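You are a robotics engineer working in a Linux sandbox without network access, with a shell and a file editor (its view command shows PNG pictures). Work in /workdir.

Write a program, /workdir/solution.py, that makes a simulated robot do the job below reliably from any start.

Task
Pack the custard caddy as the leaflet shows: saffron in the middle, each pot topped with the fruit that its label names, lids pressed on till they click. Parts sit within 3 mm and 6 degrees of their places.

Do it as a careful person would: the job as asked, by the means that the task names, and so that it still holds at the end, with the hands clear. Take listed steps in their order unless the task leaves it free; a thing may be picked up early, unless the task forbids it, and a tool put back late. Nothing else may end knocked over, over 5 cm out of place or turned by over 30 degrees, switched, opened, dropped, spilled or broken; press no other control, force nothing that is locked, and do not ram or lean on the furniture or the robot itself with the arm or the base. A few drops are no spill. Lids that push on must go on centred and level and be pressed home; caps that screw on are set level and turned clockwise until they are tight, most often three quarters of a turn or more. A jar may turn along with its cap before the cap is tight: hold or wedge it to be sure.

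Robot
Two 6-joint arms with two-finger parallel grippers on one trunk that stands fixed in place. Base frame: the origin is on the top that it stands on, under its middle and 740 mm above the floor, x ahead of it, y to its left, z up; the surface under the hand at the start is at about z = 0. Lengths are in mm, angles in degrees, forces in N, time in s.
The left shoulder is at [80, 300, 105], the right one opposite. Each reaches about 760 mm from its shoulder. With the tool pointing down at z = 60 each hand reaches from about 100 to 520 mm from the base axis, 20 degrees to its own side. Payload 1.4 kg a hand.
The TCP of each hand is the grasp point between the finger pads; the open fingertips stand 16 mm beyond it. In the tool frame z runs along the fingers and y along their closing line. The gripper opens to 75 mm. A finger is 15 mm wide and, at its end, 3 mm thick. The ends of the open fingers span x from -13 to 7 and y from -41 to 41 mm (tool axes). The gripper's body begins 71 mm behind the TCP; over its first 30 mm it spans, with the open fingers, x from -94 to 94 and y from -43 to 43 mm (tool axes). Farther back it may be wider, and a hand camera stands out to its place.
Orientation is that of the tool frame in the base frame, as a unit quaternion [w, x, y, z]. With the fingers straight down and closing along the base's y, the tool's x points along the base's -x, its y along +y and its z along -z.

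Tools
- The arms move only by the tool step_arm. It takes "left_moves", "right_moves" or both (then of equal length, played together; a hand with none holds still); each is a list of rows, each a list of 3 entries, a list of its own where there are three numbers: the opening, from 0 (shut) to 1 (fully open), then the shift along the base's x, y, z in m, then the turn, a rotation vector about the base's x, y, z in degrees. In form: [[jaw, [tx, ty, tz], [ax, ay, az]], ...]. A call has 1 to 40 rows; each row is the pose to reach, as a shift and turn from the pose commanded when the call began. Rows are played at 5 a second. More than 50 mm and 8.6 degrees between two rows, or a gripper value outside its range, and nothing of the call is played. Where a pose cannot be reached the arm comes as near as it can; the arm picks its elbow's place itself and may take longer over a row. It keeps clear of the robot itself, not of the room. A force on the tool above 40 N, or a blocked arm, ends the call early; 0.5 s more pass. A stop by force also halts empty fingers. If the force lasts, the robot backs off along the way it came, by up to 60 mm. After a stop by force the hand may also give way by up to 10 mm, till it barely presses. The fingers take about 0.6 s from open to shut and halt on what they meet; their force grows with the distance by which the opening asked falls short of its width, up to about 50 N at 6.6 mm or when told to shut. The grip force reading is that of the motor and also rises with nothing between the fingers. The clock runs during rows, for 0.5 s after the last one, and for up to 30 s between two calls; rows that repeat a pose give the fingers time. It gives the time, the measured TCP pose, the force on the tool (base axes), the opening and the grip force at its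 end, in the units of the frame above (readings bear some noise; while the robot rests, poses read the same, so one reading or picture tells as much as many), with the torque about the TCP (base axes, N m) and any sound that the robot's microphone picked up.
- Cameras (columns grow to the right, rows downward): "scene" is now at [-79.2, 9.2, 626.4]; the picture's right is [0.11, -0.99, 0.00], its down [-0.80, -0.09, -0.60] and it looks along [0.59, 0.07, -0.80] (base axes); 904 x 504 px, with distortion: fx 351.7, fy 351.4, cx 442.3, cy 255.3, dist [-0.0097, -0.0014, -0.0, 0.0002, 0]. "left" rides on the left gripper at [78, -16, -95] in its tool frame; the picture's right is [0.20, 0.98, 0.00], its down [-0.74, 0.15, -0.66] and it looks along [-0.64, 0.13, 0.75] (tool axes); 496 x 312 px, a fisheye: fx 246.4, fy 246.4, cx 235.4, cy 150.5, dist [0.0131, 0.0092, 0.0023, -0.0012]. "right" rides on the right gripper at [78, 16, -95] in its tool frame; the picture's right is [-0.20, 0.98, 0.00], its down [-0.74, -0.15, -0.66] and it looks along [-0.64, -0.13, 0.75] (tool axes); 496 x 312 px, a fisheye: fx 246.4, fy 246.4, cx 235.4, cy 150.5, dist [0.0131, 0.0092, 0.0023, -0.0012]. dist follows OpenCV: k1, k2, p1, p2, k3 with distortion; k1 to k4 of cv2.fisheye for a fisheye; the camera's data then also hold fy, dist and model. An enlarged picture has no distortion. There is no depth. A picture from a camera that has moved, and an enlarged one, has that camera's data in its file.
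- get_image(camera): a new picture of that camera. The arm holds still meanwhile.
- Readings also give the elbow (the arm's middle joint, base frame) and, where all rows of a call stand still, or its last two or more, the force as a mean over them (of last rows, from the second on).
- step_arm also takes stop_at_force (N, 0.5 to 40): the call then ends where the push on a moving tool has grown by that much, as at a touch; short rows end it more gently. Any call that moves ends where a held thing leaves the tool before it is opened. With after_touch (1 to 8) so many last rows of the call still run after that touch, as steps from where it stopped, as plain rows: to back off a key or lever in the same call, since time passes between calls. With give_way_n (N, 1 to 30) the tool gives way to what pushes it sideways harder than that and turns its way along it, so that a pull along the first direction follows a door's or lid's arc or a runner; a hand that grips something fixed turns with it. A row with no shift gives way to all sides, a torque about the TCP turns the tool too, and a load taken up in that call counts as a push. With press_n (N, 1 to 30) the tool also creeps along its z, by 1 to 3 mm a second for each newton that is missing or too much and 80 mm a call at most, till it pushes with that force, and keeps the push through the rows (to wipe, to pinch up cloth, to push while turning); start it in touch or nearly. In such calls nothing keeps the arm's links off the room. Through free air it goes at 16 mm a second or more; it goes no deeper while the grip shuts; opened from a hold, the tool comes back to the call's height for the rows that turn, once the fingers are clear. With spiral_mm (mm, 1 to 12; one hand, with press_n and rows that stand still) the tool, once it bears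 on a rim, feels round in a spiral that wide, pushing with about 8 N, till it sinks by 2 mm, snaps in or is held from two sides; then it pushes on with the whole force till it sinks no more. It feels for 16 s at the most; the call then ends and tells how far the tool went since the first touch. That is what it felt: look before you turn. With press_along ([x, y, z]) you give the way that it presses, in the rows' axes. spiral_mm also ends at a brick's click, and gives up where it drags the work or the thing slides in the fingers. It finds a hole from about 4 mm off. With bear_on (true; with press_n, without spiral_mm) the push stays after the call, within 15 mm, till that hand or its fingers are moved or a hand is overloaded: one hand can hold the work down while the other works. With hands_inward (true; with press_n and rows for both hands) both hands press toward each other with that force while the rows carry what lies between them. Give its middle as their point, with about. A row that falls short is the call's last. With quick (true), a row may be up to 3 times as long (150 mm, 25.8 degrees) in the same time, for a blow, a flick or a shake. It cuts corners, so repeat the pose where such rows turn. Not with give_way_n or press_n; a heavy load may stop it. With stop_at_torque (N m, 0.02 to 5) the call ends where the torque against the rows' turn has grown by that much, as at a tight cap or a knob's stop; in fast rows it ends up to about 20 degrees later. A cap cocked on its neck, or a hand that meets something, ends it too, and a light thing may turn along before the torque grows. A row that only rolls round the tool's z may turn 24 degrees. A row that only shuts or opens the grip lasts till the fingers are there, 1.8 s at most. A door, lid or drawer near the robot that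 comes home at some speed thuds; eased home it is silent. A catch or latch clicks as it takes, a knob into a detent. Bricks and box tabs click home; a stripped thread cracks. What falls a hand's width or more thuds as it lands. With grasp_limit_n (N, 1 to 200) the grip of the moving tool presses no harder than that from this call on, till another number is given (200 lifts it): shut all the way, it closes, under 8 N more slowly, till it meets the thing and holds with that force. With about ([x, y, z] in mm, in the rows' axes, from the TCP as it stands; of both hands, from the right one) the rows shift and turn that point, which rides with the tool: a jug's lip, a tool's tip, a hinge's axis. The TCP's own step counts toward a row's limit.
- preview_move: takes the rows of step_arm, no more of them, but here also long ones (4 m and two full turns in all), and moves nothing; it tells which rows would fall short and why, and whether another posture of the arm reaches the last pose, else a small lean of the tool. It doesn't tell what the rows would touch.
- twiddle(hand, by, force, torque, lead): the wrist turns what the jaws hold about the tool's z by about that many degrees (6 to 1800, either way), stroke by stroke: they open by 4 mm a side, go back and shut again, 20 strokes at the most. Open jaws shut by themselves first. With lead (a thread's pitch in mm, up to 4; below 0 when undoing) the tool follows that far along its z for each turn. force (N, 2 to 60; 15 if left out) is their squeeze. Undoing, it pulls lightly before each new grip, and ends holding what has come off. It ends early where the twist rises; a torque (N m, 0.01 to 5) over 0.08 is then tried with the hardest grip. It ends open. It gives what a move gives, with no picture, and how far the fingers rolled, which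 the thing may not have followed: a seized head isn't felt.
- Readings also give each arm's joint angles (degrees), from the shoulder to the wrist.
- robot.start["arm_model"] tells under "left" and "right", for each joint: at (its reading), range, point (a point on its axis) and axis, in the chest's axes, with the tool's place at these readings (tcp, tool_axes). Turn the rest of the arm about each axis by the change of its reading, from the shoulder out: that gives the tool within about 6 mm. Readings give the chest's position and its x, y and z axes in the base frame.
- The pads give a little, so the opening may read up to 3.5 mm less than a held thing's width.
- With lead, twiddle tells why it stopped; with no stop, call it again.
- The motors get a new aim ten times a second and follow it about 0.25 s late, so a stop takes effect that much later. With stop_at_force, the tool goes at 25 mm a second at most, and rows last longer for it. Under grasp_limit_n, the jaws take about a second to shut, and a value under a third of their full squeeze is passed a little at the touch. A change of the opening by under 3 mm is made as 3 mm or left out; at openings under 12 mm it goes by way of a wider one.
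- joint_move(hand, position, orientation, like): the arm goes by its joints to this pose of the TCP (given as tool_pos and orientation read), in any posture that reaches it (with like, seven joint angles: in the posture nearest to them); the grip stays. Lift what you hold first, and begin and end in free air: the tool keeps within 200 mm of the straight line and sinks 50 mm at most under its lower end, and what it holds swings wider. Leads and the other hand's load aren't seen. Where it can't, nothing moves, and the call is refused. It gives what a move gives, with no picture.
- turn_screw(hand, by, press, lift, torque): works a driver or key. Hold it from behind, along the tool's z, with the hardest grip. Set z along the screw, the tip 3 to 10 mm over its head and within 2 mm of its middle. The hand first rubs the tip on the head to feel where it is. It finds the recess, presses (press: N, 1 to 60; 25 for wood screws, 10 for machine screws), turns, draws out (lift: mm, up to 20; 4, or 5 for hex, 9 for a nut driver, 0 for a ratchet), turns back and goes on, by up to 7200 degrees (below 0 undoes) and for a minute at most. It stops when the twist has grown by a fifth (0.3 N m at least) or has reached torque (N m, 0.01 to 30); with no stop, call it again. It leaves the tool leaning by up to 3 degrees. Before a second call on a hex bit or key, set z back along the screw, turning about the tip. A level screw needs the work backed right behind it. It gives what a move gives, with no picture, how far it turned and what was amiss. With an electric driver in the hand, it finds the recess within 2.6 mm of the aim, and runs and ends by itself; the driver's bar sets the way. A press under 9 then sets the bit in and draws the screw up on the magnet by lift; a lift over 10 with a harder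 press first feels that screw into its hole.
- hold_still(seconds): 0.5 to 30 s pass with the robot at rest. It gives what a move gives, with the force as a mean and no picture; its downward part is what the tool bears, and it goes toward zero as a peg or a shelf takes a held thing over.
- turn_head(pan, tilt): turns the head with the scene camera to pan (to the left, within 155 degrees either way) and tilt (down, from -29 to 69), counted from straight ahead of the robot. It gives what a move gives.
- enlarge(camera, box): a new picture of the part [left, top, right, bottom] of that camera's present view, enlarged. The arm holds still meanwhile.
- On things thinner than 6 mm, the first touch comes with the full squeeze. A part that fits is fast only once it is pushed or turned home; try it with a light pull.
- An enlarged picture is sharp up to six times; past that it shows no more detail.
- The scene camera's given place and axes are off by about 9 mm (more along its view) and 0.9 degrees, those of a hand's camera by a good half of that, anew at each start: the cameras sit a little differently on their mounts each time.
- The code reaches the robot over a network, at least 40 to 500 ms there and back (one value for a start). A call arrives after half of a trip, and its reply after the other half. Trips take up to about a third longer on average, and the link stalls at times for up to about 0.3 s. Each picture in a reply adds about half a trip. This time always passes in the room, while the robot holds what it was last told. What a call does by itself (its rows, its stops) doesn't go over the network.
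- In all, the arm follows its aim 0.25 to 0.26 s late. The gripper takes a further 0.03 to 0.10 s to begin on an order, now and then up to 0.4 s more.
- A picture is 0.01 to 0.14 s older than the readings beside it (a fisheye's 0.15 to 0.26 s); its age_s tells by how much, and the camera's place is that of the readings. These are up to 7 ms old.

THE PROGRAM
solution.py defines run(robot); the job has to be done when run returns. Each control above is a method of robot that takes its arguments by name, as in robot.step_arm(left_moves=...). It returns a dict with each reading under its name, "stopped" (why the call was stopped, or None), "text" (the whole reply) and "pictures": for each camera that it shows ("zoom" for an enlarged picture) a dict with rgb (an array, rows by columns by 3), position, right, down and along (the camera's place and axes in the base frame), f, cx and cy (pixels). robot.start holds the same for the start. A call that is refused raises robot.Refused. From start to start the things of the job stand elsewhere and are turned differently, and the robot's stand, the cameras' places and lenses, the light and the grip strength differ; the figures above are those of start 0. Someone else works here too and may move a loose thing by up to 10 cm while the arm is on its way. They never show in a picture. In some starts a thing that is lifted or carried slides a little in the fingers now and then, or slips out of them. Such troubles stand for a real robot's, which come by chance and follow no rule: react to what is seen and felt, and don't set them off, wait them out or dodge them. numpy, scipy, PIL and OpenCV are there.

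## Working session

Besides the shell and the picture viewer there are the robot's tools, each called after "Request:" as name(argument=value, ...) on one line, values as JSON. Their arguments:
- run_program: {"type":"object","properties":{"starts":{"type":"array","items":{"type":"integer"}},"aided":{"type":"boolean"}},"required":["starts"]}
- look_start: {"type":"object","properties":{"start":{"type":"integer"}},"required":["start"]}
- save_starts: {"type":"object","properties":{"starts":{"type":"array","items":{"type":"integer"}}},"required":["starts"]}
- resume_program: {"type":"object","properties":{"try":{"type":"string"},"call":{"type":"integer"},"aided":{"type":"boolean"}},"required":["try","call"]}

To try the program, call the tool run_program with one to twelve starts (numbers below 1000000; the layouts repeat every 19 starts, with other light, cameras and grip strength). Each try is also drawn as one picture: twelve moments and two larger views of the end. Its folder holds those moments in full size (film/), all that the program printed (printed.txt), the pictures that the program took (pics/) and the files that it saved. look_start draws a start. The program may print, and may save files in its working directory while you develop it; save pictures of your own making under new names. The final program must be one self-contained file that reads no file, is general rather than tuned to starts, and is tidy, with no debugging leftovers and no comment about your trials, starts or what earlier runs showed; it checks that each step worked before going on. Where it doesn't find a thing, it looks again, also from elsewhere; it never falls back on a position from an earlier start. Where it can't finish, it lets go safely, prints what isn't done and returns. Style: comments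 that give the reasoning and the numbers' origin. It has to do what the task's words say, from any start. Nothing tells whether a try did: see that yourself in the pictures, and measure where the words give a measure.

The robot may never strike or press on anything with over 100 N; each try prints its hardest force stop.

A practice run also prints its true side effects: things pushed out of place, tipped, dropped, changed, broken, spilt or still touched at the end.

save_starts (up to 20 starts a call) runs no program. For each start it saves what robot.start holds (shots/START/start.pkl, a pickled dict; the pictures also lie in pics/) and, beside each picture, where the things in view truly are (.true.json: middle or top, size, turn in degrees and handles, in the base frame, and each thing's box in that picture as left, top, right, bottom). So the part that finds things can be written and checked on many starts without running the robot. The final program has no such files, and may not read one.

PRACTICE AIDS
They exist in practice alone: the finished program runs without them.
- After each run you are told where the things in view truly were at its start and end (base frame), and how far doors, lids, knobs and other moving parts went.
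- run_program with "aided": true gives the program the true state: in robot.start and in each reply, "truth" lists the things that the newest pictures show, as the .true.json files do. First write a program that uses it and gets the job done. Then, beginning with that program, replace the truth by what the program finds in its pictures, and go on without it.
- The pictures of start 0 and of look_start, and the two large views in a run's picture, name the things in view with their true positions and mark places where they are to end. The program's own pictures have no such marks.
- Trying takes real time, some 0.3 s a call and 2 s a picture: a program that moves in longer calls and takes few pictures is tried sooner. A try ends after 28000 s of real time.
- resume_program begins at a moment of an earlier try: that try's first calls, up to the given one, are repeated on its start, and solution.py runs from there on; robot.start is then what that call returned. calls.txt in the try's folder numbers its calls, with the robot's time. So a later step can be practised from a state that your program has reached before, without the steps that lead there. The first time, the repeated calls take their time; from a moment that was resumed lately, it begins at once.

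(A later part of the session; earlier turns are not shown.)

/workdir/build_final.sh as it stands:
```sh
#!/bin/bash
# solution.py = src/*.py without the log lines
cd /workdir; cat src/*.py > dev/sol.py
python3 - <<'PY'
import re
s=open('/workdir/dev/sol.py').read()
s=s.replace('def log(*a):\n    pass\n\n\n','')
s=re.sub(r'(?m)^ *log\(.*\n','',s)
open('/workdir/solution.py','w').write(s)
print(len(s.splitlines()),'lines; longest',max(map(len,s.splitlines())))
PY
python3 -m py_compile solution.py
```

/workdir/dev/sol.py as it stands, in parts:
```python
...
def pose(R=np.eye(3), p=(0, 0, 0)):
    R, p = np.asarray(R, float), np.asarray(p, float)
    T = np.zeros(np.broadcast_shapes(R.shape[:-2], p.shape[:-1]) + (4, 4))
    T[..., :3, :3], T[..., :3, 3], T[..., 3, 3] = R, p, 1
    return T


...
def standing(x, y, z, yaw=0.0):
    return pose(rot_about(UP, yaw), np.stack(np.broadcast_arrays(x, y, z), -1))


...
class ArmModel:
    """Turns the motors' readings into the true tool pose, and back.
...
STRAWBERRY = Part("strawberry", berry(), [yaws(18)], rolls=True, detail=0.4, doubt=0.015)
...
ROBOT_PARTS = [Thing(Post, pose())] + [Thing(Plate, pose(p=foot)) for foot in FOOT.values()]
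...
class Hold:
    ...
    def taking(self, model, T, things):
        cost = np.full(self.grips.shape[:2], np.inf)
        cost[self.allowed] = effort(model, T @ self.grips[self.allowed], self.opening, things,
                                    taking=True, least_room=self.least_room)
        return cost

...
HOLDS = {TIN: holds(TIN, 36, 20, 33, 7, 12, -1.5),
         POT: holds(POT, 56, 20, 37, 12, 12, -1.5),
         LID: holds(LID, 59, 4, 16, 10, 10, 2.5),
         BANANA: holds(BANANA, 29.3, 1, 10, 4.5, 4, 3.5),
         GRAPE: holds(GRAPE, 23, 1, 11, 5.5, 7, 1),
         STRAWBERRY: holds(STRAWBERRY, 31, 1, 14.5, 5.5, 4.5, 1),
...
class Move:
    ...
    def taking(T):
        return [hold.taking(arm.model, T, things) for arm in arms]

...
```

```bash
cd /workdir && cat src/80_plan.py
```

```text
# ---------------------------------------------------------------------------
# Choosing a hand, a grip and where to set a part down. Costs have no unit; an
# easy carry costs about 4.
# ---------------------------------------------------------------------------

FINGERTIP = 16.5
# How far back from a grip the hand looks at a part, and how far it rises afterwards.
LOOK_FAR, LOOK_NEAR, LIFT = 95.0, 48.0, 40.0
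RELAY_COST = 9.0
# How far a thing is pushed when it lies too close to others for a grip.
NUDGE = 15.0
HEADINGS, LEANS = np.arange(0, 360, 15), np.arange(-180, 180, 7.5)
# On the table a part may be let go this far from level (degrees): all of them then rock back.
TILTS = np.arange(-4, 5) * 7.5
# How far the fruits that can be dented give under a grip of 1 to 3 N.
SQUEEZE = {BANANA: 2.4, STRAWBERRY: 1.6}


def backed(tool, distance):
    return tool @ pose(p=-distance * UP)


def tilt_cost(degrees):
    return (degrees / 7.5) ** 2


def effort(model, tools, opening, things, taking=False, strict=True, least_room=1.2):
    """A cost for each tool pose, infinite where the hand can't work.

    It grows with the lean of the hand, with the slope of the closing line, near the joints'
    limits and near other things. The hand leaves straight up; when `taking` it comes in along
    its fingers. Plans are `strict`, which leaves a reserve for how the grip turns out.
    """
    shape, tools = tools.shape[:-2], tools.reshape(-1, 4, 4)
    cost = np.full(len(tools), np.inf)
    lean, slope = np.pi - tilt_of(tools), abs(np.arcsin(tools[:, 2, 1]))
    k = np.flatnonzero((lean < (53 if strict else 65) * DEG) & (slope < 37 * DEG))
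    if len(k):
        way = [tools[k], shifted(tools[k], 20 * UP), shifted(tools[k], LIFT * UP)]
        way = np.array(way + [backed(tools[k], d) for d in (20, LOOK_NEAR) if taking])
        slack = model.slack(way).min(0) + (0 if strict else 3 * DEG)
        k, way, slack = k[slack > 0], way[:, slack > 0], slack[slack > 0]
    if len(k):
        points = hand_points(opening, model.mount)
        room = np.minimum(clearance(way, points, things), own_room(model, way, points)).min(0)
        cost[k] = np.where(room > least_room, (lean[k] / (24 * DEG)) ** 2 + (slope[k] / (12 * DEG)) ** 2
                           + 3 * np.exp(-slack / (7 * DEG)) + 8 * np.exp(-room / 3.5), np.inf)
    return cost.reshape(shape)


class Hold:
    """A way to hold a part, with its grips (tool poses in the part's frame) by heading and lean.

    The fingers close on `width` with `force`, around the point `height` up the part's axis,
    and their tips reach `reach` past it. They come in `spare` wider than the part, and open by
    `play` to let it go, `drop` above its seat.
    """

    def __init__(self, part, spare, raised, least_room, width, force, height, reach, play, drop, headings=HEADINGS):
        self.width, self.force, self.play, self.drop, self.least_room = width, force, play, drop, least_room
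        self.part, self.height, self.opening = part, height, min(width + spare, FULL_OPENING)
        if part in SQUEEZE:
            # Under a limit the fingers shut in steps of 3 mm. A step that only grazes soft fruit is followed
            # by a double one, which dents it, so they start a whole number of steps from a firm hold.
            self.opening = width - SQUEEZE[part] + 3 * round((spare + SQUEEZE[part]) / 3)
        self.allowed = np.isin(HEADINGS, headings)
        axes = tool_axes(HEADINGS[:, None] * DEG, LEANS * DEG)
        # From the side the part is gripped about its middle, from below as far past that.
        middle = part.solid.middle[2]
        point = (middle + (height + raised - middle) * np.cos(LEANS * DEG))[:, None] * UP
        self.grips = pose(axes, point - (FINGERTIP - reach) * axes[..., 2])

    def opening_for(self, grip):
        """How wide to come in for a grip, and how exactly. The berry's width depends on the side it is taken from."""
        if self.part not in SQUEEZE:
            return self.opening, 1.0
        return self.opening - self.width + np.ptp(self.part.hull.cloud @ grip[:3, 1]), 0.25

    def taking(self, model, T, things):
        cost = np.full(self.grips.shape[:2], np.inf)
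        cost[self.allowed] = effort(model, T @ self.grips[self.allowed], self.opening, things,
                                    taking=True, least_room=self.least_room)
        return cost

    def leaving(self, model, goal, things):
        tools = shifted(goal.pose, self.drop * UP * goal.final) @ self.grips
        cost = effort(model, tools, self.width + self.play, things)
        if goal.any_spin:
            cost = np.broadcast_to(cost.min(0), cost.shape)
        if not goal.final:
            cost = np.min([np.roll(cost, round(tilt / 7.5), 1) + tilt_cost(tilt) for tilt in TILTS], 0)
        return cost


def holds(part, *sizes):
    """The usual hold first; for tight places, fingers nearly shut, higher up, and at last brushing."""
    return [Hold(part, *fit_in, *sizes)
            for fit_in in ((20, 0, 1.2), (8, 0, 1.2), (8, 3, 1.2), (8, 6, 1.2), (6, 3, -1.5))]


# Soft fruit dents from 7 N on, and the fingers pass a low limit by up to 4.5 N as they touch, so it
# gets the lowest. At 15 N a lid goes 3 mm out of round. The apple is best taken by its flat ends;
# across, only friction holds it. Pots and tin are pushed a little past their seats, which the soft
# arm takes up. The banana slice is let go in the air: when it rubs on something, so light a grip
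# reads as lost and the fingers bite again.
#                     width, force, height, reach, play, drop
HOLDS = {TIN: holds(TIN, 36, 20, 33, 7, 12, -1.5),
         POT: holds(POT, 56, 20, 37, 12, 12, -1.5),
         LID: holds(LID, 59, 4, 16, 10, 10, 2.5),
         BANANA: holds(BANANA, 29.3, 1, 10, 4.5, 4, 3.5),
         GRAPE: holds(GRAPE, 23, 1, 11, 5.5, 7, 1),
         STRAWBERRY: holds(STRAWBERRY, 31, 1, 14.5, 5.5, 4.5, 1),
         APPLE: sorted(holds(APPLE, 36, 3, 11.5, 3, 6, 5, (90, 270)) + holds(APPLE, 22, 3, 7, 3, 7, 1.5, (0, 180)),
                       key=lambda hold: hold.least_room < 0)}


class Goal:
    """Where a part is to be left: its seat if `final`, else a stop on the way."""

    def __init__(self, T, any_spin, final=False):
        self.pose, self.any_spin, self.final = T, any_spin, final


class Move:
    """One carry; its cost includes that of the carries that have to follow."""

    def __init__(self, cost=np.inf, arm=None, hold=None, grip=None, goal=None):
        self.cost, self.arm, self.hold, self.grip, self.goal = cost, arm, hold, grip, goal

    def __lt__(self, other):
        return self.cost < other.cost


def free_spots(things, near):
    """A few flat places with room for a part and a hand, the nearest first."""
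    x, y = grid(np.arange(180.0, 481, 15), np.arange(-480.0, 481, 15))
    spots, room = np.stack([x, y, 0 * x], 1), np.full(len(x), np.inf)
    for thing in things:
        if thing.shape is Board:
            beyond = Board.solid.beside(thing.own(spots))
            spots[beyond < 0, 2] = 2 * Board.solid.half[2]
            room = np.minimum(room, abs(beyond) + 20)
        else:
            room = np.minimum(room, thing.distance(spots + 5 * UP))
    chosen = []
    for k in np.argsort(norm(spots - near) + 3 * np.maximum(75 - room, 0)):
        if room[k] > 52 and len(chosen) < 6 and all(norm(spots[k] - s) > 90 for s in chosen):
            chosen.append(spots[k])
    return chosen


def plan(arms, thing, hold, seat, things):
    """The best next Move that brings a thing to its seat, or nearer to that.

    Set down on the way, a part can be stood up, turned, gripped anew or handed to the other
    arm. Where it can't be stood up at once, it is first laid on its side in a better direction.
    """
    part, options = thing.shape, []

    def offer(goal, further):
        options.append((goal, [further + hold.leaving(arm.model, goal, things) for arm in arms]))

    def taking(T):
        return [hold.taking(arm.model, T, things) for arm in arms]

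    def best(costs):
        totals = [(a + b, arm, goal) for goal, leaving in options for a, b, arm in zip(costs, leaving, arms)]
        total, arm, goal = min(totals, key=lambda t: t[0].min())
        return Move(total.min(), arm, hold, hold.grips.reshape(-1, 4, 4)[np.argmin(total)], goal)

    # Of grips that are about as good, the one nearest to how the hand stands is taken.
    first = [cost + 0.5 * norm(step_between(arm.tool, thing.pose @ hold.grips)[..., 3:])
             for cost, arm in zip(taking(thing.pose), arms)]
    if np.min(first) == np.inf:
        return Move()
    offer(seat, 0.0)
    spots = free_spots(things, (thing.middle + 2 * seat.pose[:3, 3]) / 3)
    stages = [(UPRIGHT[None] if seat.any_spin else yaws(8), RELAY_COST + 3)]
    if tilt_of(thing.pose) > 45 * DEG:
        stages.append((yaws(8, ON_SIDE), np.inf))
    for attitudes, good_enough in stages:
        if best(first).cost < good_enough:
            break
        for stop in [T for spot in spots for T in resting(part, attitudes, spot)]:
            further = RELAY_COST + best(taking(stop)).cost
            if further + 1 < best(first).cost:
                offer(Goal(stop, seat.any_spin), further)
    return best(first)


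def way_to_leave(model, load, goal, things):
    """The pose in which to leave a held part at a goal, given how it sits in the fingers."""
    part, hold = load.thing.shape, load.hold
    spins = np.arange(0, 360, 5) if goal.any_spin else np.array([0] if goal.final else [-10, 0, 10])
    poses, more = goal.pose @ pose(rot_about(UP, spins * DEG)), 0.0
    if not goal.final:
        lowest = place_of(goal.pose, part.hull.cloud)[:, 2].min()
        spot = np.r_[place_of(goal.pose, part.solid.middle)[:2], lowest]
        closing = (poses @ inv(load.grasp))[:, :3, 1]
        poses = resting(part, rot(TILTS[:, None, None] * DEG * closing) @ poses[:, :3, :3], spot)
        more = tilt_cost(TILTS)[:, None]
    # If the fingers come down on the caddy a little early, the part slides in the rest of the way.
    tools = shifted(poses, max(hold.drop, 3) * UP * goal.final) @ inv(load.grasp)
    cost = more + effort(model, tools, hold.width + hold.play, things, strict=False, least_room=-1.5)
    return poses.reshape(-1, 4, 4)[np.argmin(cost)] if cost.min() < np.inf else None


def way_to_nudge(arms, thing, things):
    """An arm, a pose for its shut fingers behind a thing, and a level push that gives the thing more room."""
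    cloud, best, least = thing.outline, None, np.inf
    pushes = ring(NUDGE, 0)
    rooms = clearances(pose(p=np.linspace(0, 1, 4)[:, None, None] * pushes), cloud, things)
    free = np.all(rooms > np.minimum(rooms[:, :1], 0) - 1.5, (0, 1))
    gains = np.sum(np.exp(-rooms[:, 0] / 10) - np.exp(-rooms[:, -1] / 10), 0)
    for push, gain in zip(pushes[free], gains[free]):
        turn, lean = grid(np.arange(0, 360, 90) * DEG, np.arange(-30, 31, 15) * DEG)
        axes = tool_axes(np.arctan2(push[1], push[0]) + turn, lean)
        # Pushed low down a thing slides; higher up it may tip, but the fingers find room more easily.
        for share in (0.35, 0.6, 0.8):
            height = cloud[:, 2].min() + share * np.ptp(cloud[:, 2])
            behind = np.max((thing.middle - cloud[cloud[:, 2] > height - 4]) @ unit(push))
            tip = np.r_[thing.middle[:2], height] - (behind + 7) * unit(push)
            tools = pose(axes, tip - FINGERTIP * axes[..., 2])
            for arm in arms:
                cost = effort(arm.model, tools, 0, things + [thing], strict=False, least_room=0.5)
                cost += effort(arm.model, shifted(tools, 1.3 * push), 0, things, strict=False) + 8 * share - 15 * gain
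                if cost.min() < least:
                    best, least = (arm, tools[np.argmin(cost)], 1.3 * push), cost.min()
    return best
```

```bash
cd /workdir && grep -n "DROP" runs/080_start425/trace.txt; awk '/DROP/{f=1} f' runs/080_start425/trace.txt | grep -v " caddy " | cut -c1-190 | head -90
```

```text
119:228 DROP strawberry [ 205. -161.  151.]
228 DROP strawberry [ 205. -161.  151.]
228 slip strawberry at [ 166. -162.  149.]: None
228 TROUBLE the strawberry slipped in the fingers
239 survey cad[325,43,14] ban[176,127,8] gra[285,-410,11] str[116,-223,15] lem[337,235,20] lid[273,-275,31] lid[373,-218,31] lid[473,-289,21] lid[368,-377,27]
243 pinpoint strawberry [ 116. -223.   15.] t0 -> t0 value 0.00 TRUE none
245 search 
249 search 
249 fallen strawberry [238.  77.  63.] t0 0.52 0.84 0.56 TRUE none
258 pinpoint strawberry [239.  76.  63.] t0 -> t0 value 0.21 TRUE none
258 fallen strawberry [237.  87.  39.] t0 0.38 0.83 0.61 TRUE none
266 pinpoint strawberry [238.  87.  39.] t0 -> t0 value 0.21 TRUE none
270 search 
270 fallen strawberry [238.  89.  39.] t0 0.48 0.84 0.68 TRUE none
278 pinpoint strawberry [238.  87.  40.] t0 -> t0 value 0.16 TRUE none
278 fallen strawberry [238.  92.  66.] t0 0.48 1.00 0.53 TRUE none
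286 pinpoint strawberry [238.  93.  66.] t0 -> t0 value 0.17 TRUE none
286 fallen strawberry [241. 119.  41.] t0 0.46 1.00 0.50 TRUE none
294 pinpoint strawberry [241. 118.  41.] t0 -> t0 value 0.15 TRUE none
298 search str[116,-223,15]
302 pinpoint strawberry [ 116. -223.   15.] t0 -> t0 value 0.80 TRUE none
306 placed apple sc 0.88 sh 1.00 d [-0.3 -0.6 -0. ] [ 0.2  2.  -0.1] tilt 2 (0.88 0.88)
310 placed pot sc 0.71 sh 0.90 d [-0.1 -0.2 -0. ] [0.3 0.1 0. ] tilt 0 (0.71 0.71)
314 placed pot sc 0.66 sh 0.99 d [-0.   0.8  0.8] [-0.3  0.7  0. ] tilt 1 (0.66 0.65)
318 placed pot sc 0.66 sh 0.92 d [-0.2  0.3  0.4] [ 0.7  0.5 -0. ] tilt 1 (0.66 0.63)
322 placed tin sc 0.80 sh 1.00 d [-0.6 -0.   0.9] [ 0.1 -0.3 -0. ] tilt 0 (0.80 0.73)
322 plan banana banana cost 8.3 left final (True, True, 0) lean 15 at [176. 127.   8.]
325 inspect banana sc 0.79 sh 1.00 d [ 1.2 -0.3 -0.1] [ 0.8 -0.7  0. ] tilt 1
325 seeds [-0.01, -0.02, 1.0]
327 inspect banana sc 0.74 sh 1.00 d [ 0.7  0.2 -0.3] [-0.3  0.5  0. ] tilt 1
335 inspect banana sc 0.84 sh 1.00 d [-0.4  0.2 -0.1] [ 0.6 -0.4 -0. ] tilt 1
335 before grip [1.4 0.7 0.6] [-0.5  0.5 -0.1] F [-0.1, -0.3, -0.5] w 48.0   
336 gripped w 26.4 f 2.0
338 in hand banana sc 0.85 sh 0.61 d [ 0. -0. -0.] [-0.5 -0.9 -0. ] tilt 1 (0.85 0.65)
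340 in hand banana sc 0.86 sh 0.61 d [-0.  -0.  -0.1] [-0.9 -0.1  0. ] tilt 0 (0.86 0.86)
343 in hand banana sc 0.88 sh 0.67 d [ 0.1 -0.   0. ] [-1.1 -0.6 -0. ] tilt 0 (0.88 0.88)
350 down [0.2 0.1 0.3] [-0.1  0.1  0.2] F [0.2, -0.4, 0.9] w 26.4 3.5  
355 placed banana sc 0.78 sh 1.00 d [-0.2  0.8 -0. ] [-1.1 -0.1 -0. ] tilt 1 (0.78 0.78)
355 plan grape grape cost 6.6 right final (True, True, 0) lean 15 at [ 285. -410.   11.]
359 inspect grape sc 0.77 sh 1.00 d [ 1.7 -2.5 -0.5] [0.  0.  0.1] tilt 0
361 inspect grape sc 0.96 sh 1.00 d [-0.1  0.7  0.9] [0.  0.  0.3] tilt 0
365 inspect grape sc 0.92 sh 1.00 d [0.1 0.1 0.2] [ 0.   0.  -0.5] tilt 0
365 before grip [-1.   0.9 -1.9] [ 0.1  0.1 -0.2] F [-0.7, -0.3, 0.7] w 42.9   
366 gripped w 21.3 f 0.5
368 in hand grape sc 0.98 sh 0.52 d [-0.4  0.2  0.2] [-0.   0.   0.2] tilt 0 (0.98 0.98)
371 in hand grape sc 0.91 sh 0.52 d [-0.1 -0.  -0.1] [-0.   0.  -0.7] tilt 0 (0.91 0.93)
374 in hand grape sc 0.90 sh 0.52 d [-0.1 -0.1 -0. ] [ 0.  -0.  -0.1] tilt 0 (0.90 0.90)
377 down [ 0.1 -0.1  0.9] [-0.  -0.   0.4] F [0.3, 1.1, 0.5] w 21.3 1.0  
382 placed grape sc 0.96 sh 1.00 d [-0.3 -0.5  0. ] [ 0.   0.  -0.3] tilt 0 (0.96 0.96)
382 nudge None
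382 TROUBLE the strawberry can't be gripped where it lies
393 survey cad[325,43,14] str[116,-223,15] lem[337,235,20] lid[273,-275,31] lid[373,-218,31] lid[473,-289,21] lid[368,-377,27]
397 pinpoint strawberry [ 116. -223.   15.] t0 -> t0 value 0.00 TRUE none
399 search 
403 search 
403 fallen strawberry [237.  86.  44.] t0 0.45 0.83 0.63 TRUE none
412 pinpoint strawberry [239.  84.  45.] t0 -> t0 value 0.13 TRUE none
412 fallen strawberry [237.  75.  68.] t0 0.47 0.97 0.54 TRUE none
420 pinpoint strawberry [237.  76.  69.] t0 -> t0 value 0.17 TRUE none
424 search 
424 fallen strawberry [238.  89.  40.] t0 0.50 0.83 0.62 TRUE none
432 pinpoint strawberry [238.  88.  41.] t0 -> t0 value 0.14 TRUE none
432 fallen strawberry [240.  92.  72.] t0 0.47 1.00 0.53 TRUE none
440 pinpoint strawberry [239.  93.  72.] t0 -> t0 value 0.18 TRUE none
440 fallen strawberry [241. 116.  39.] t0 0.43 0.97 0.52 TRUE none
448 pinpoint strawberry [241. 115.  39.] t0 -> t0 value 0.16 TRUE none
452 search str[115,-222,15]
456 pinpoint strawberry [ 115. -222.   15.] t0 -> t0 value 0.77 TRUE none
460 placed apple sc 0.86 sh 1.00 d [-0.2 -0.7 -0. ] [ 0.2  2.  -0.1] tilt 2 (0.86 0.87)
464 placed banana sc 0.74 sh 1.00 d [-0.1  0.5  0. ] [0.3 0.3 0. ] tilt 0 (0.74 0.77)
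467 placed grape sc 0.96 sh 1.00 d [-0.4 -0.5  0. ] [  0.    0.  -33.8] tilt 0 (0.96 0.96)
471 placed pot sc 0.65 sh 0.97 d [0.  0.8 0.9] [-0.4  0.6 -0. ] tilt 1 (0.65 0.65)
474 placed tin sc 0.79 sh 1.00 d [-0.6 -0.1  1. ] [-0.1 -0.3 -0. ] tilt 0 (0.79 0.79)
474 nudge None
474 TROUBLE the strawberry can't be gripped where it lies
485 survey cad[325,43,14] str[116,-223,15] lem[337,235,20] lid[273,-275,31] lid[373,-218,31] lid[473,-289,21] lid[368,-377,27]
489 pinpoint strawberry [ 116. -223.   15.] t0 -> t0 value 0.00 TRUE none
491 search 
495 search 
495 fallen strawberry [239.  76.  66.] t0 0.47 0.94 0.56 TRUE none
504 pinpoint strawberry [240.  73.  66.] t0 -> t0 value 0.18 TRUE none
504 fallen strawberry [236.  87.  38.] t0 0.44 0.77 0.63 TRUE none
512 pinpoint strawberry [237.  88.  37.] t0 -> t0 value 0.26 TRUE none
516 search 
516 fallen strawberry [238.  89.  40.] t0 0.45 0.84 0.67 TRUE none
524 pinpoint strawberry [238.  87.  40.] t0 -> t0 value 0.14 TRUE none
524 fallen strawberry [240.  93.  71.] t0 0.47 1.00 0.55 TRUE none
532 pinpoint strawberry [240.  94.  71.] t0 -> t0 value 0.21 TRUE none
532 fallen strawberry [241. 119.  42.] t0 0.45 1.00 0.51 TRUE none
540 pinpoint strawberry [241. 118.  42.] t0 -> t0 value 0.17 TRUE none
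544 search str[116,-223,15]
```

```bash
cd /workdir && cat src/60_room.py; sed -n 1,136p src/20_kinematics.py
```

```text
# ---------------------------------------------------------------------------
# What is known to stand on the table, and ways through it.
# ---------------------------------------------------------------------------

TRAVEL_MARGIN = 16.0


class Thing:
    def __init__(self, shape, T):
        self.shape, self.pose = shape, T

    @property
    def middle(self):
        return place_of(self.pose, self.shape.solid.middle)

    @property
    def cloud(self):
        return place_of(self.pose, self.shape.solid.cloud)

    @property
    def outline(self):
        """Points whose hull is its shape, closer than the solid's where that is known."""
        return place_of(self.pose, getattr(self.shape, "hull", self.shape.solid).cloud)

    def own(self, points):
        return (points - self.pose[:3, 3]) @ self.pose[:3, :3]

    def distance(self, points):
        return self.shape.solid.distance(self.own(points))


ROBOT_PARTS = [Thing(Post, pose())] + [Thing(Plate, pose(p=foot)) for foot in FOOT.values()]


def clearances(tools, points, things):
    """For each tool pose, the least distance of its points from the table and from each thing in turn."""
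    world = place_of(tools, points)
    least = [world[..., 2].min(-1)]
    for thing in things:
        # Only points within 40 mm of a thing's bounds are worth measuring; more is ample anyway.
        cloud = thing.cloud
        near = np.all((world > cloud.min(0) - 40) & (world < cloud.max(0) + 40), -1)
        distance = np.full(near.shape, 40.0)
        distance[near] = thing.distance(world[near])
        least.append(distance.min(-1))
    return np.array(least)


def clearance(tools, points, things):
    return clearances(tools, points, things).min(0)


def own_room(model, tools, points):
    """How far the hand's points stay from its upper arm, whose axis the robot keeps 50 mm from."""
    link = model.foot @ link_poses(model.joints_for(tools))[1]
    local = place_of(inv(link) @ tools, points) - JOINT_AT[1]
    local[..., 2] -= np.clip(local[..., 2], 0, UPPER_ARM)
    return norm(local).min(-1) - 50


def way_between(model, start, goal, points, things):
    """The most direct path of joint readings that keeps a margin; None if all would hit something.

    Each obstacle counts by itself, so that a tight place at one end excuses no other on the way.
    Detours rise at both ends. They may also swing outward, for the hand to turn near its own
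    shoulder, or inward, to pass the leaflet.
    """
    def margins_of(tools):
        return np.vstack([clearances(tools, points, things), own_room(model, tools, points) + 12]).min(1)

    ends = model.tool_at(np.array([start, goal]))
    at_ends, heights = margins_of(ends), ends[:, 2, 3]
    outward = unit((ends[:, :3, 3] - model.foot[:3, 3]) * [1, 1, 0])
    detours = sorted(zip(*grid([0, 40, -40, 80, -80, -130], [0, 15, 30, 50, 75, 110, 150])),
                     key=lambda detour: 1.5 * abs(detour[0]) + detour[1])
    best, least_risk = None, np.inf
    for detour in [None] + detours:
        stations = [start, goal]
        if detour:
            raised = shifted(ends, UP * (heights.max() + detour[1] - heights)[:, None])
            between = np.array([raised[0], *shifted(raised, detour[0] * outward), raised[1]]) if detour[0] else raised
            stations[1:1] = np.clip(model.joints_for(between), JOINT_LOW, JOINT_HIGH)
        path = np.vstack([np.linspace(a, b, 2 + int(abs(b - a).max() / (2 * DEG)))[1:]
                          for a, b in zip(stations, stations[1:])])
        margins = margins_of(model.tool_at(path))
        if np.all(margins >= np.minimum(TRAVEL_MARGIN, at_ends - 1)):
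            return path
        # The chance of a touch falls off with the margin about as the arm's errors do.
        risk = np.sum(np.exp(-margins / 5))
        if risk < 0.95 * least_risk and np.all(margins > np.minimum(at_ends, 0) - 8):
            best, least_risk = path, risk
    return best


def outlooks(model, point, distances, things, room, upward=0.0):
    """Tool poses with `room` around the hand, from which its camera sees a point.

    The point lies straight ahead, or `upward` by that angle in the picture, away from the fingers.
    """
    azimuth = np.arctan2(*(point - model.foot[:3, 3])[1::-1])
    heading, lean, roll, distance = grid(np.arange(-90, 91, 22.5) * DEG + azimuth, np.arange(-30, 41, 14) * DEG,
                                         np.array([-24, 0, 24]) * DEG, distances)
    tools = pose(tool_axes(heading, lean) @ rot_about(X, roll))
    sights = tools @ model.mount @ pose(rot_about(X, upward))
    tools[:, :3, 3] = point - distance[:, None] * sights[:, :3, 2] - sights[:, :3, 3]
    tools, points = tools[model.slack(tools) > 2 * DEG], hand_points(FULL_OPENING, model.mount)
    return tools[(own_room(model, tools, points) > 10) & (clearance(tools, points, things) > room)]

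# ---------------------------------------------------------------------------
# Kinematics. The numbers are robot.start["arm_model"] turned to the posture
# with the upper arm upright and the forearm and tool level, counted from the
# foot of the first axis. The dummy third joint is left out.
# ---------------------------------------------------------------------------

FOOT = {"left": np.array([60.0, 300, 0]), "right": np.array([60.0, -300, 0])}
JOINT_AT = np.array([[0, 0, 64], [20, 0, 105], [20, 0, 369], [265, 0, 429],
                     [339.1, 0, 429], [339.1, 0, 429]])
JOINT_AXIS = np.array([UP, Y, Y, Y, UP, X])
TOOL_AT_ZERO = pose([[0, 0, 1], [0, 1, 0], [-1, 0, 0]], [505.4, 0, 385])
WRIST_IN_TOOL = place_of(inv(TOOL_AT_ZERO), JOINT_AT[5])
UPPER_ARM, FOREARM, WRIST_LINK = 264.0, np.hypot(245, 60), 74.1
ELBOW_STRAIGHT = -np.arctan2(245, 60)
# The joints' ranges, less a few degrees for corrections; the elbow stays 14 degrees from straight.
JOINT_LOW = np.array([-140, -80, -62, -84, -80, -112]) * DEG
JOINT_HIGH = np.array([140, 110, 78, 84, 80, 112]) * DEG
# Rough link weights (N) and centres; they only shape the sag, whose size is calibrated.
LINK_WEIGHT = [0, 14.4, 9.6, 4.6, 3.9, 5.9]
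LINK_CENTRE = np.array([[0, 0, 80], [20, 0, 237], [142, 0, 399], [302, 0, 429],
                        [339, 0, 429], [405, 0, 429]])


def link_poses(q):
    """How each of the six links has moved from the zero posture."""
    T, links = np.eye(4), []
    for k in range(6):
        R = rot_about(JOINT_AXIS[k], q[..., k])
        T = T @ pose(R, JOINT_AT[k] - R @ JOINT_AT[k])
        links.append(T)
    return links


def forward(q):
    return link_poses(q)[5] @ TOOL_AT_ZERO


def inverse(T):
    """Joint angles (elbow up) for tool poses. Too far away gives a straight elbow."""
    wrist = place_of(T, WRIST_IN_TOOL)
    yaw = np.arctan2(wrist[..., 1], wrist[..., 0])
    R = rot_about(UP, -yaw) @ T[..., :3, :3] @ TOOL_AT_ZERO[:3, :3].T
    pitch = np.arctan2(-R[..., 2, 0], R[..., 0, 0])
    pitch = np.where(pitch < -np.pi / 2, pitch + 2 * np.pi, pitch)
    out = norm(wrist[..., :2]) - WRIST_LINK * np.cos(pitch) - JOINT_AT[1, 0]
    up = wrist[..., 2] + WRIST_LINK * np.sin(pitch) - JOINT_AT[1, 2]
    bend = np.arccos(np.clip((out ** 2 + up ** 2 - UPPER_ARM ** 2 - FOREARM ** 2)
                             / (2 * UPPER_ARM * FOREARM), -1, 1))
    shoulder = np.arctan2(out, up) - np.arctan2(FOREARM * np.sin(bend),
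                                                UPPER_ARM + FOREARM * np.cos(bend))
    elbow = bend + ELBOW_STRAIGHT
    return np.stack([yaw, shoulder, elbow, pitch - shoulder - elbow,
                     np.arcsin(np.clip(R[..., 1, 0], -1, 1)),
                     np.arctan2(-R[..., 1, 2], R[..., 1, 1])], -1)


def gravity_torques(q):
    """The torque (N m) of the arm's own weight about each joint."""
    links = link_poses(q)
    moment, weight, torques = 0.0, 0.0, []
    for k in range(5, -1, -1):
        moment = moment + LINK_WEIGHT[k] * place_of(links[k], LINK_CENTRE[k])
        weight += LINK_WEIGHT[k]
        lever = moment - weight * place_of(links[k], JOINT_AT[k])
        torques.append(np.sum(np.cross(lever, -UP) * (links[k][..., :3, :3] @ JOINT_AXIS[k]), -1))
    return np.stack(torques[::-1], -1) / 1000


class ArmModel:
    """Turns the motors' readings into the true tool pose, and back.

    The errors are a misplaced camera (6 numbers), the joints' zeros (6), their sag under
    load (6) and a misplaced foot (6). Before any picture each is taken to lie within SPREAD
    of USUAL: the sizes that the robot's description gives, and a sag of some tenths of a
    degree per N m in the small wrist motors.
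    """

    USUAL = np.r_[np.zeros(12), np.array([0, 0.03, 0.05, 0.3, 0.3, 0]) * DEG, np.zeros(6)]
    SPREAD = np.r_[[6.0] * 3, [0.5 * DEG] * 3, np.array([1.5, 0.7, 0.8, 2.5, 1.5, 1.8]) * DEG,
                   np.array([0.01, 0.03, 0.06, 0.15, 0.15, 0.01]) * DEG,
                   [12.0, 12.0, 4.0], np.array([0.6, 0.8, 1.2]) * DEG]

    def __init__(self, side, given_mount, errors=USUAL):
        self.side, self.given_mount, self.errors = side, given_mount, errors
        self.mount = moved(given_mount, errors[:6])
        self.given_foot = pose(p=FOOT[side])
        self.foot = moved(self.given_foot, errors[18:])

    def bend(self, q):
        return self.errors[6:12] + self.errors[12:18] * gravity_torques(q)

    def joints_read(self, reading):
        return inverse(inv(self.given_foot) @ reading)

    def reading_at(self, q):
        return self.given_foot @ forward(q)

    def tool_at(self, q):
        return self.foot @ forward(q + self.bend(q))

    def joints_for(self, tool):
        """The readings of the joints that put the tool truly at this pose."""
        q = inverse(inv(self.foot) @ tool)
        return q - self.bend(q - self.errors[6:12])

    def slack(self, tool):
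        """How far the joints stay from their limits there; negative if out of reach."""
        q = self.joints_for(tool)
        room = np.minimum(q - JOINT_LOW, JOINT_HIGH - q).min(-1)
        bent = inverse(inv(self.foot) @ tool)[..., 2] > ELBOW_STRAIGHT + 10 * DEG
        return np.where(bent, room, -1.0)

    def calibrated(self, sightings, fingers):
        """The model that best explains (joint readings, true camera pose) pairs.

        `fingers` is the Fit of the tool in the camera's picture, if there is one. A pose is
        trusted to 0.5 mm and 0.15 degrees: the rounding of the readings and the joints' play.
        """
        q = np.array([s[0] for s in sightings])
        seen = np.array([s[1] for s in sightings])
        noise = np.r_[[0.5] * 3, [0.15 * DEG] * 3]

        def trial(z):
            return ArmModel(self.side, self.given_mount, self.USUAL + z * self.SPREAD)

        def misfit(z):
            model = trial(z)
            parts = [z, (step_between(seen, model.tool_at(q) @ model.mount) / noise).ravel()]
            if fingers is not None:
                parts.append(fingers.weight @ step_between(fingers.pose, inv(model.mount)))
            return np.concatenate(parts)

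        start = (self.errors - self.USUAL) / self.SPREAD
        return trial(least_squares(misfit, start, loss="soft_l1", f_scale=2.0).x)
```

View /workdir/runs/080_start425/film.png

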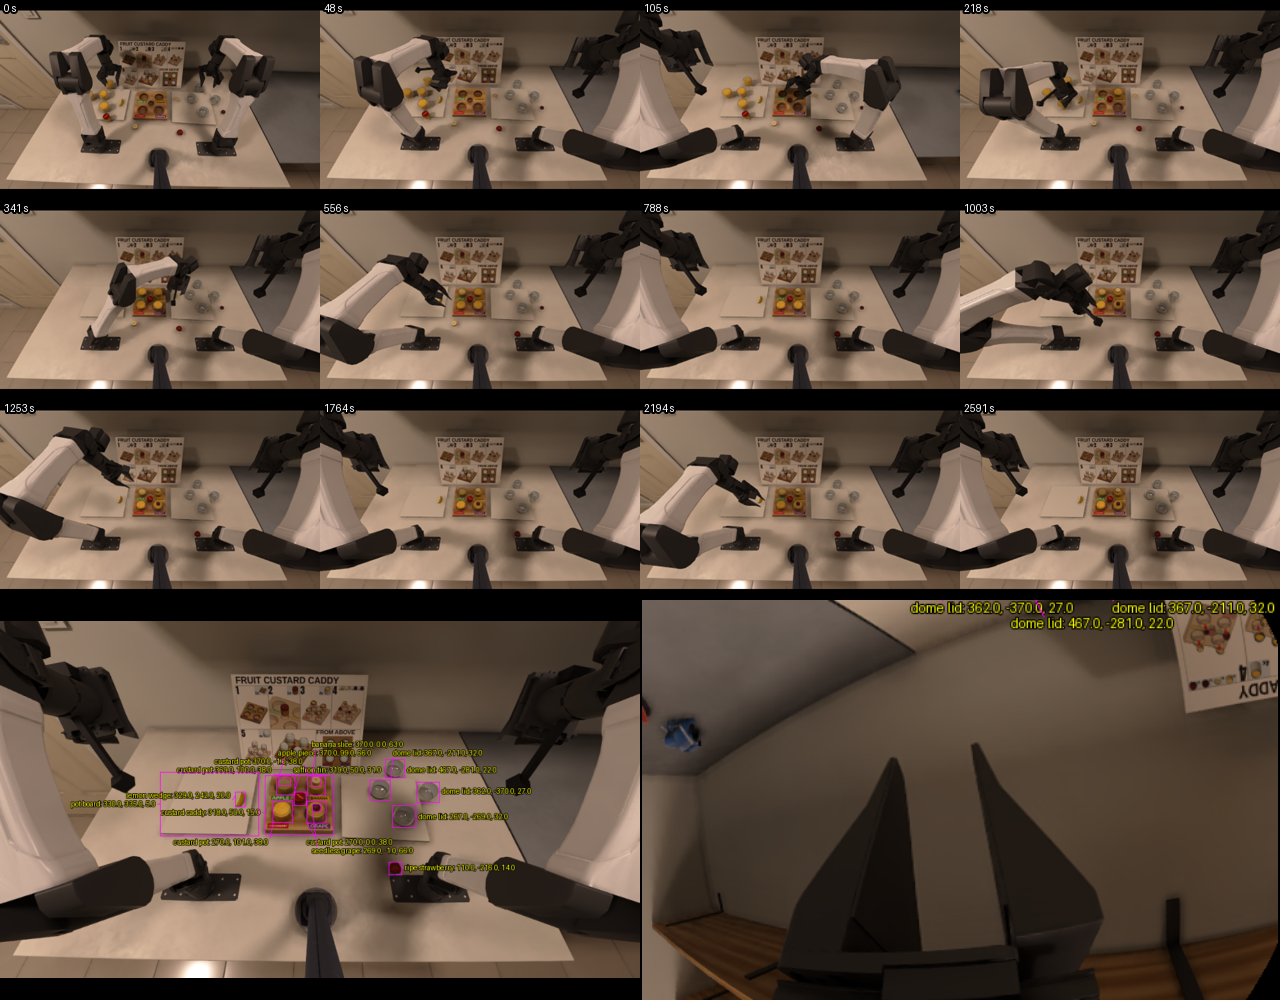

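```bash
cd /workdir && grep -n "class Plate" -A8 src/40_shapes.py; grep -n "class Post" -A6 src/40_shapes.py; cd dev && cat > /tmp/t1.py <<'EOF'
from sol import *
import sol
class A: pass
mount={'left':pose(np.array([[0.20,0.98,0],[-0.74,0.15,-0.66],[-0.64,0.13,0.75]]).T,[78,-16,-95]),'right':pose(np.array([[-0.20,0.98,0],[-0.74,-0.15,-0.66],[-0.64,-0.13,0.75]]).T,[78,16,-95])}
for s in mount: mount[s][:3,:3]=Rotation.from_matrix(mount[s][:3,:3]).as_matrix()
models=[ArmModel(s,mount[s]) for s in ('left','right')]
for y in range(-380,1,30):
    row=''
    for x in range(40,260,15):
        T=standing(x,y,0,0.3)
        ok=[any(h.taking(m,T,ROBOT_PARTS).min()<np.inf for h in (HOLDS[STRAWBERRY][0],HOLDS[STRAWBERRY][3])) for m in models]
        row+=' '+'.LRB'[ok[0]+2*ok[1]]
    print(y,row)
EOF
time python3 - < /tmp/t1.py
```

```text
86:class Plate:
87-    """What an arm is bolted on, with the margin that the robot itself keeps from it."""
88-
89-    name, solid = "plate", Prism((-70, -125, 0), (75, 125, 56))
90-
91-
92-class Bump:
93-    """Whatever a fingertip has run into. Origin: that tip, z along the finger."""
94-
80:class Post:
81-    """The column that carries the head, with room for the wrist's links that follow the hand."""
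82-
83-    name, solid = "post", Prism((-200, -110, 0), (25, 110, 700))
84-
85-
86-class Plate:
-380  . . . . . . . . R R R R R R R
-350  . . . . . . . . R B B B B B B
-320  . . . . . . . . B B B B B B B
-290  . . . . . . . . B B B B B B B
-260  . . . . . . . . B B B B B B B
-230  . . . . . . . R B B B B B B B
-200  . . . . . . . R B B B B B B B
-170  . . . . . B B B B B B B B B B
-140  B B B B B B B B B B B B B B B
-110  L B B B B B B B B B B B B B B
-80  . B B B B B B B B B B B B B B
-50  . B B B B B B B B B B B B B B
-20  . B B B B B B B B B B B B B B
real	0m50.886s
user	0m59.977s
sys	0m3.791s
```

```bash
cd /workdir && ./build_final.sh && cp solution.py tmp/final_081.py && cp -r src tmp/src_bak19 && grep -n "log(\|truth\|open(\|pickle" solution.py; head -21 solution.py
```

```text
2606 lines; longest 120
370:            light, logs = np.log(cv2.cvtColor(rgb, cv2.COLOR_RGB2GRAY)), np.log(rgb)
"""Packs the custard caddy in the leaflet's order: the saffron tin, four pots, their fruits, four lids.

The scene camera finds everything to a few millimetres. That is too coarse for the seats, and the
arms' readings are degrees off, so each arm is first calibrated against the caddy, and each part
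is then measured with the hand's own camera: before the grip, in the fingers, and at its seat.
All measuring is done by fitting the known shapes to the edges in enlarged pictures.

A step that doesn't work raises Trouble. The hands are then emptied and drawn back, everything
is sought anew, and the work goes on from what is found.
"""
from functools import cached_property
from itertools import product

import cv2
import numpy as np
from numpy.polynomial.polynomial import polyval2d
from scipy.ndimage import gaussian_filter1d
from scipy.optimize import least_squares
from scipy.spatial import ConvexHull
from scipy.spatial.transform import Rotation
```

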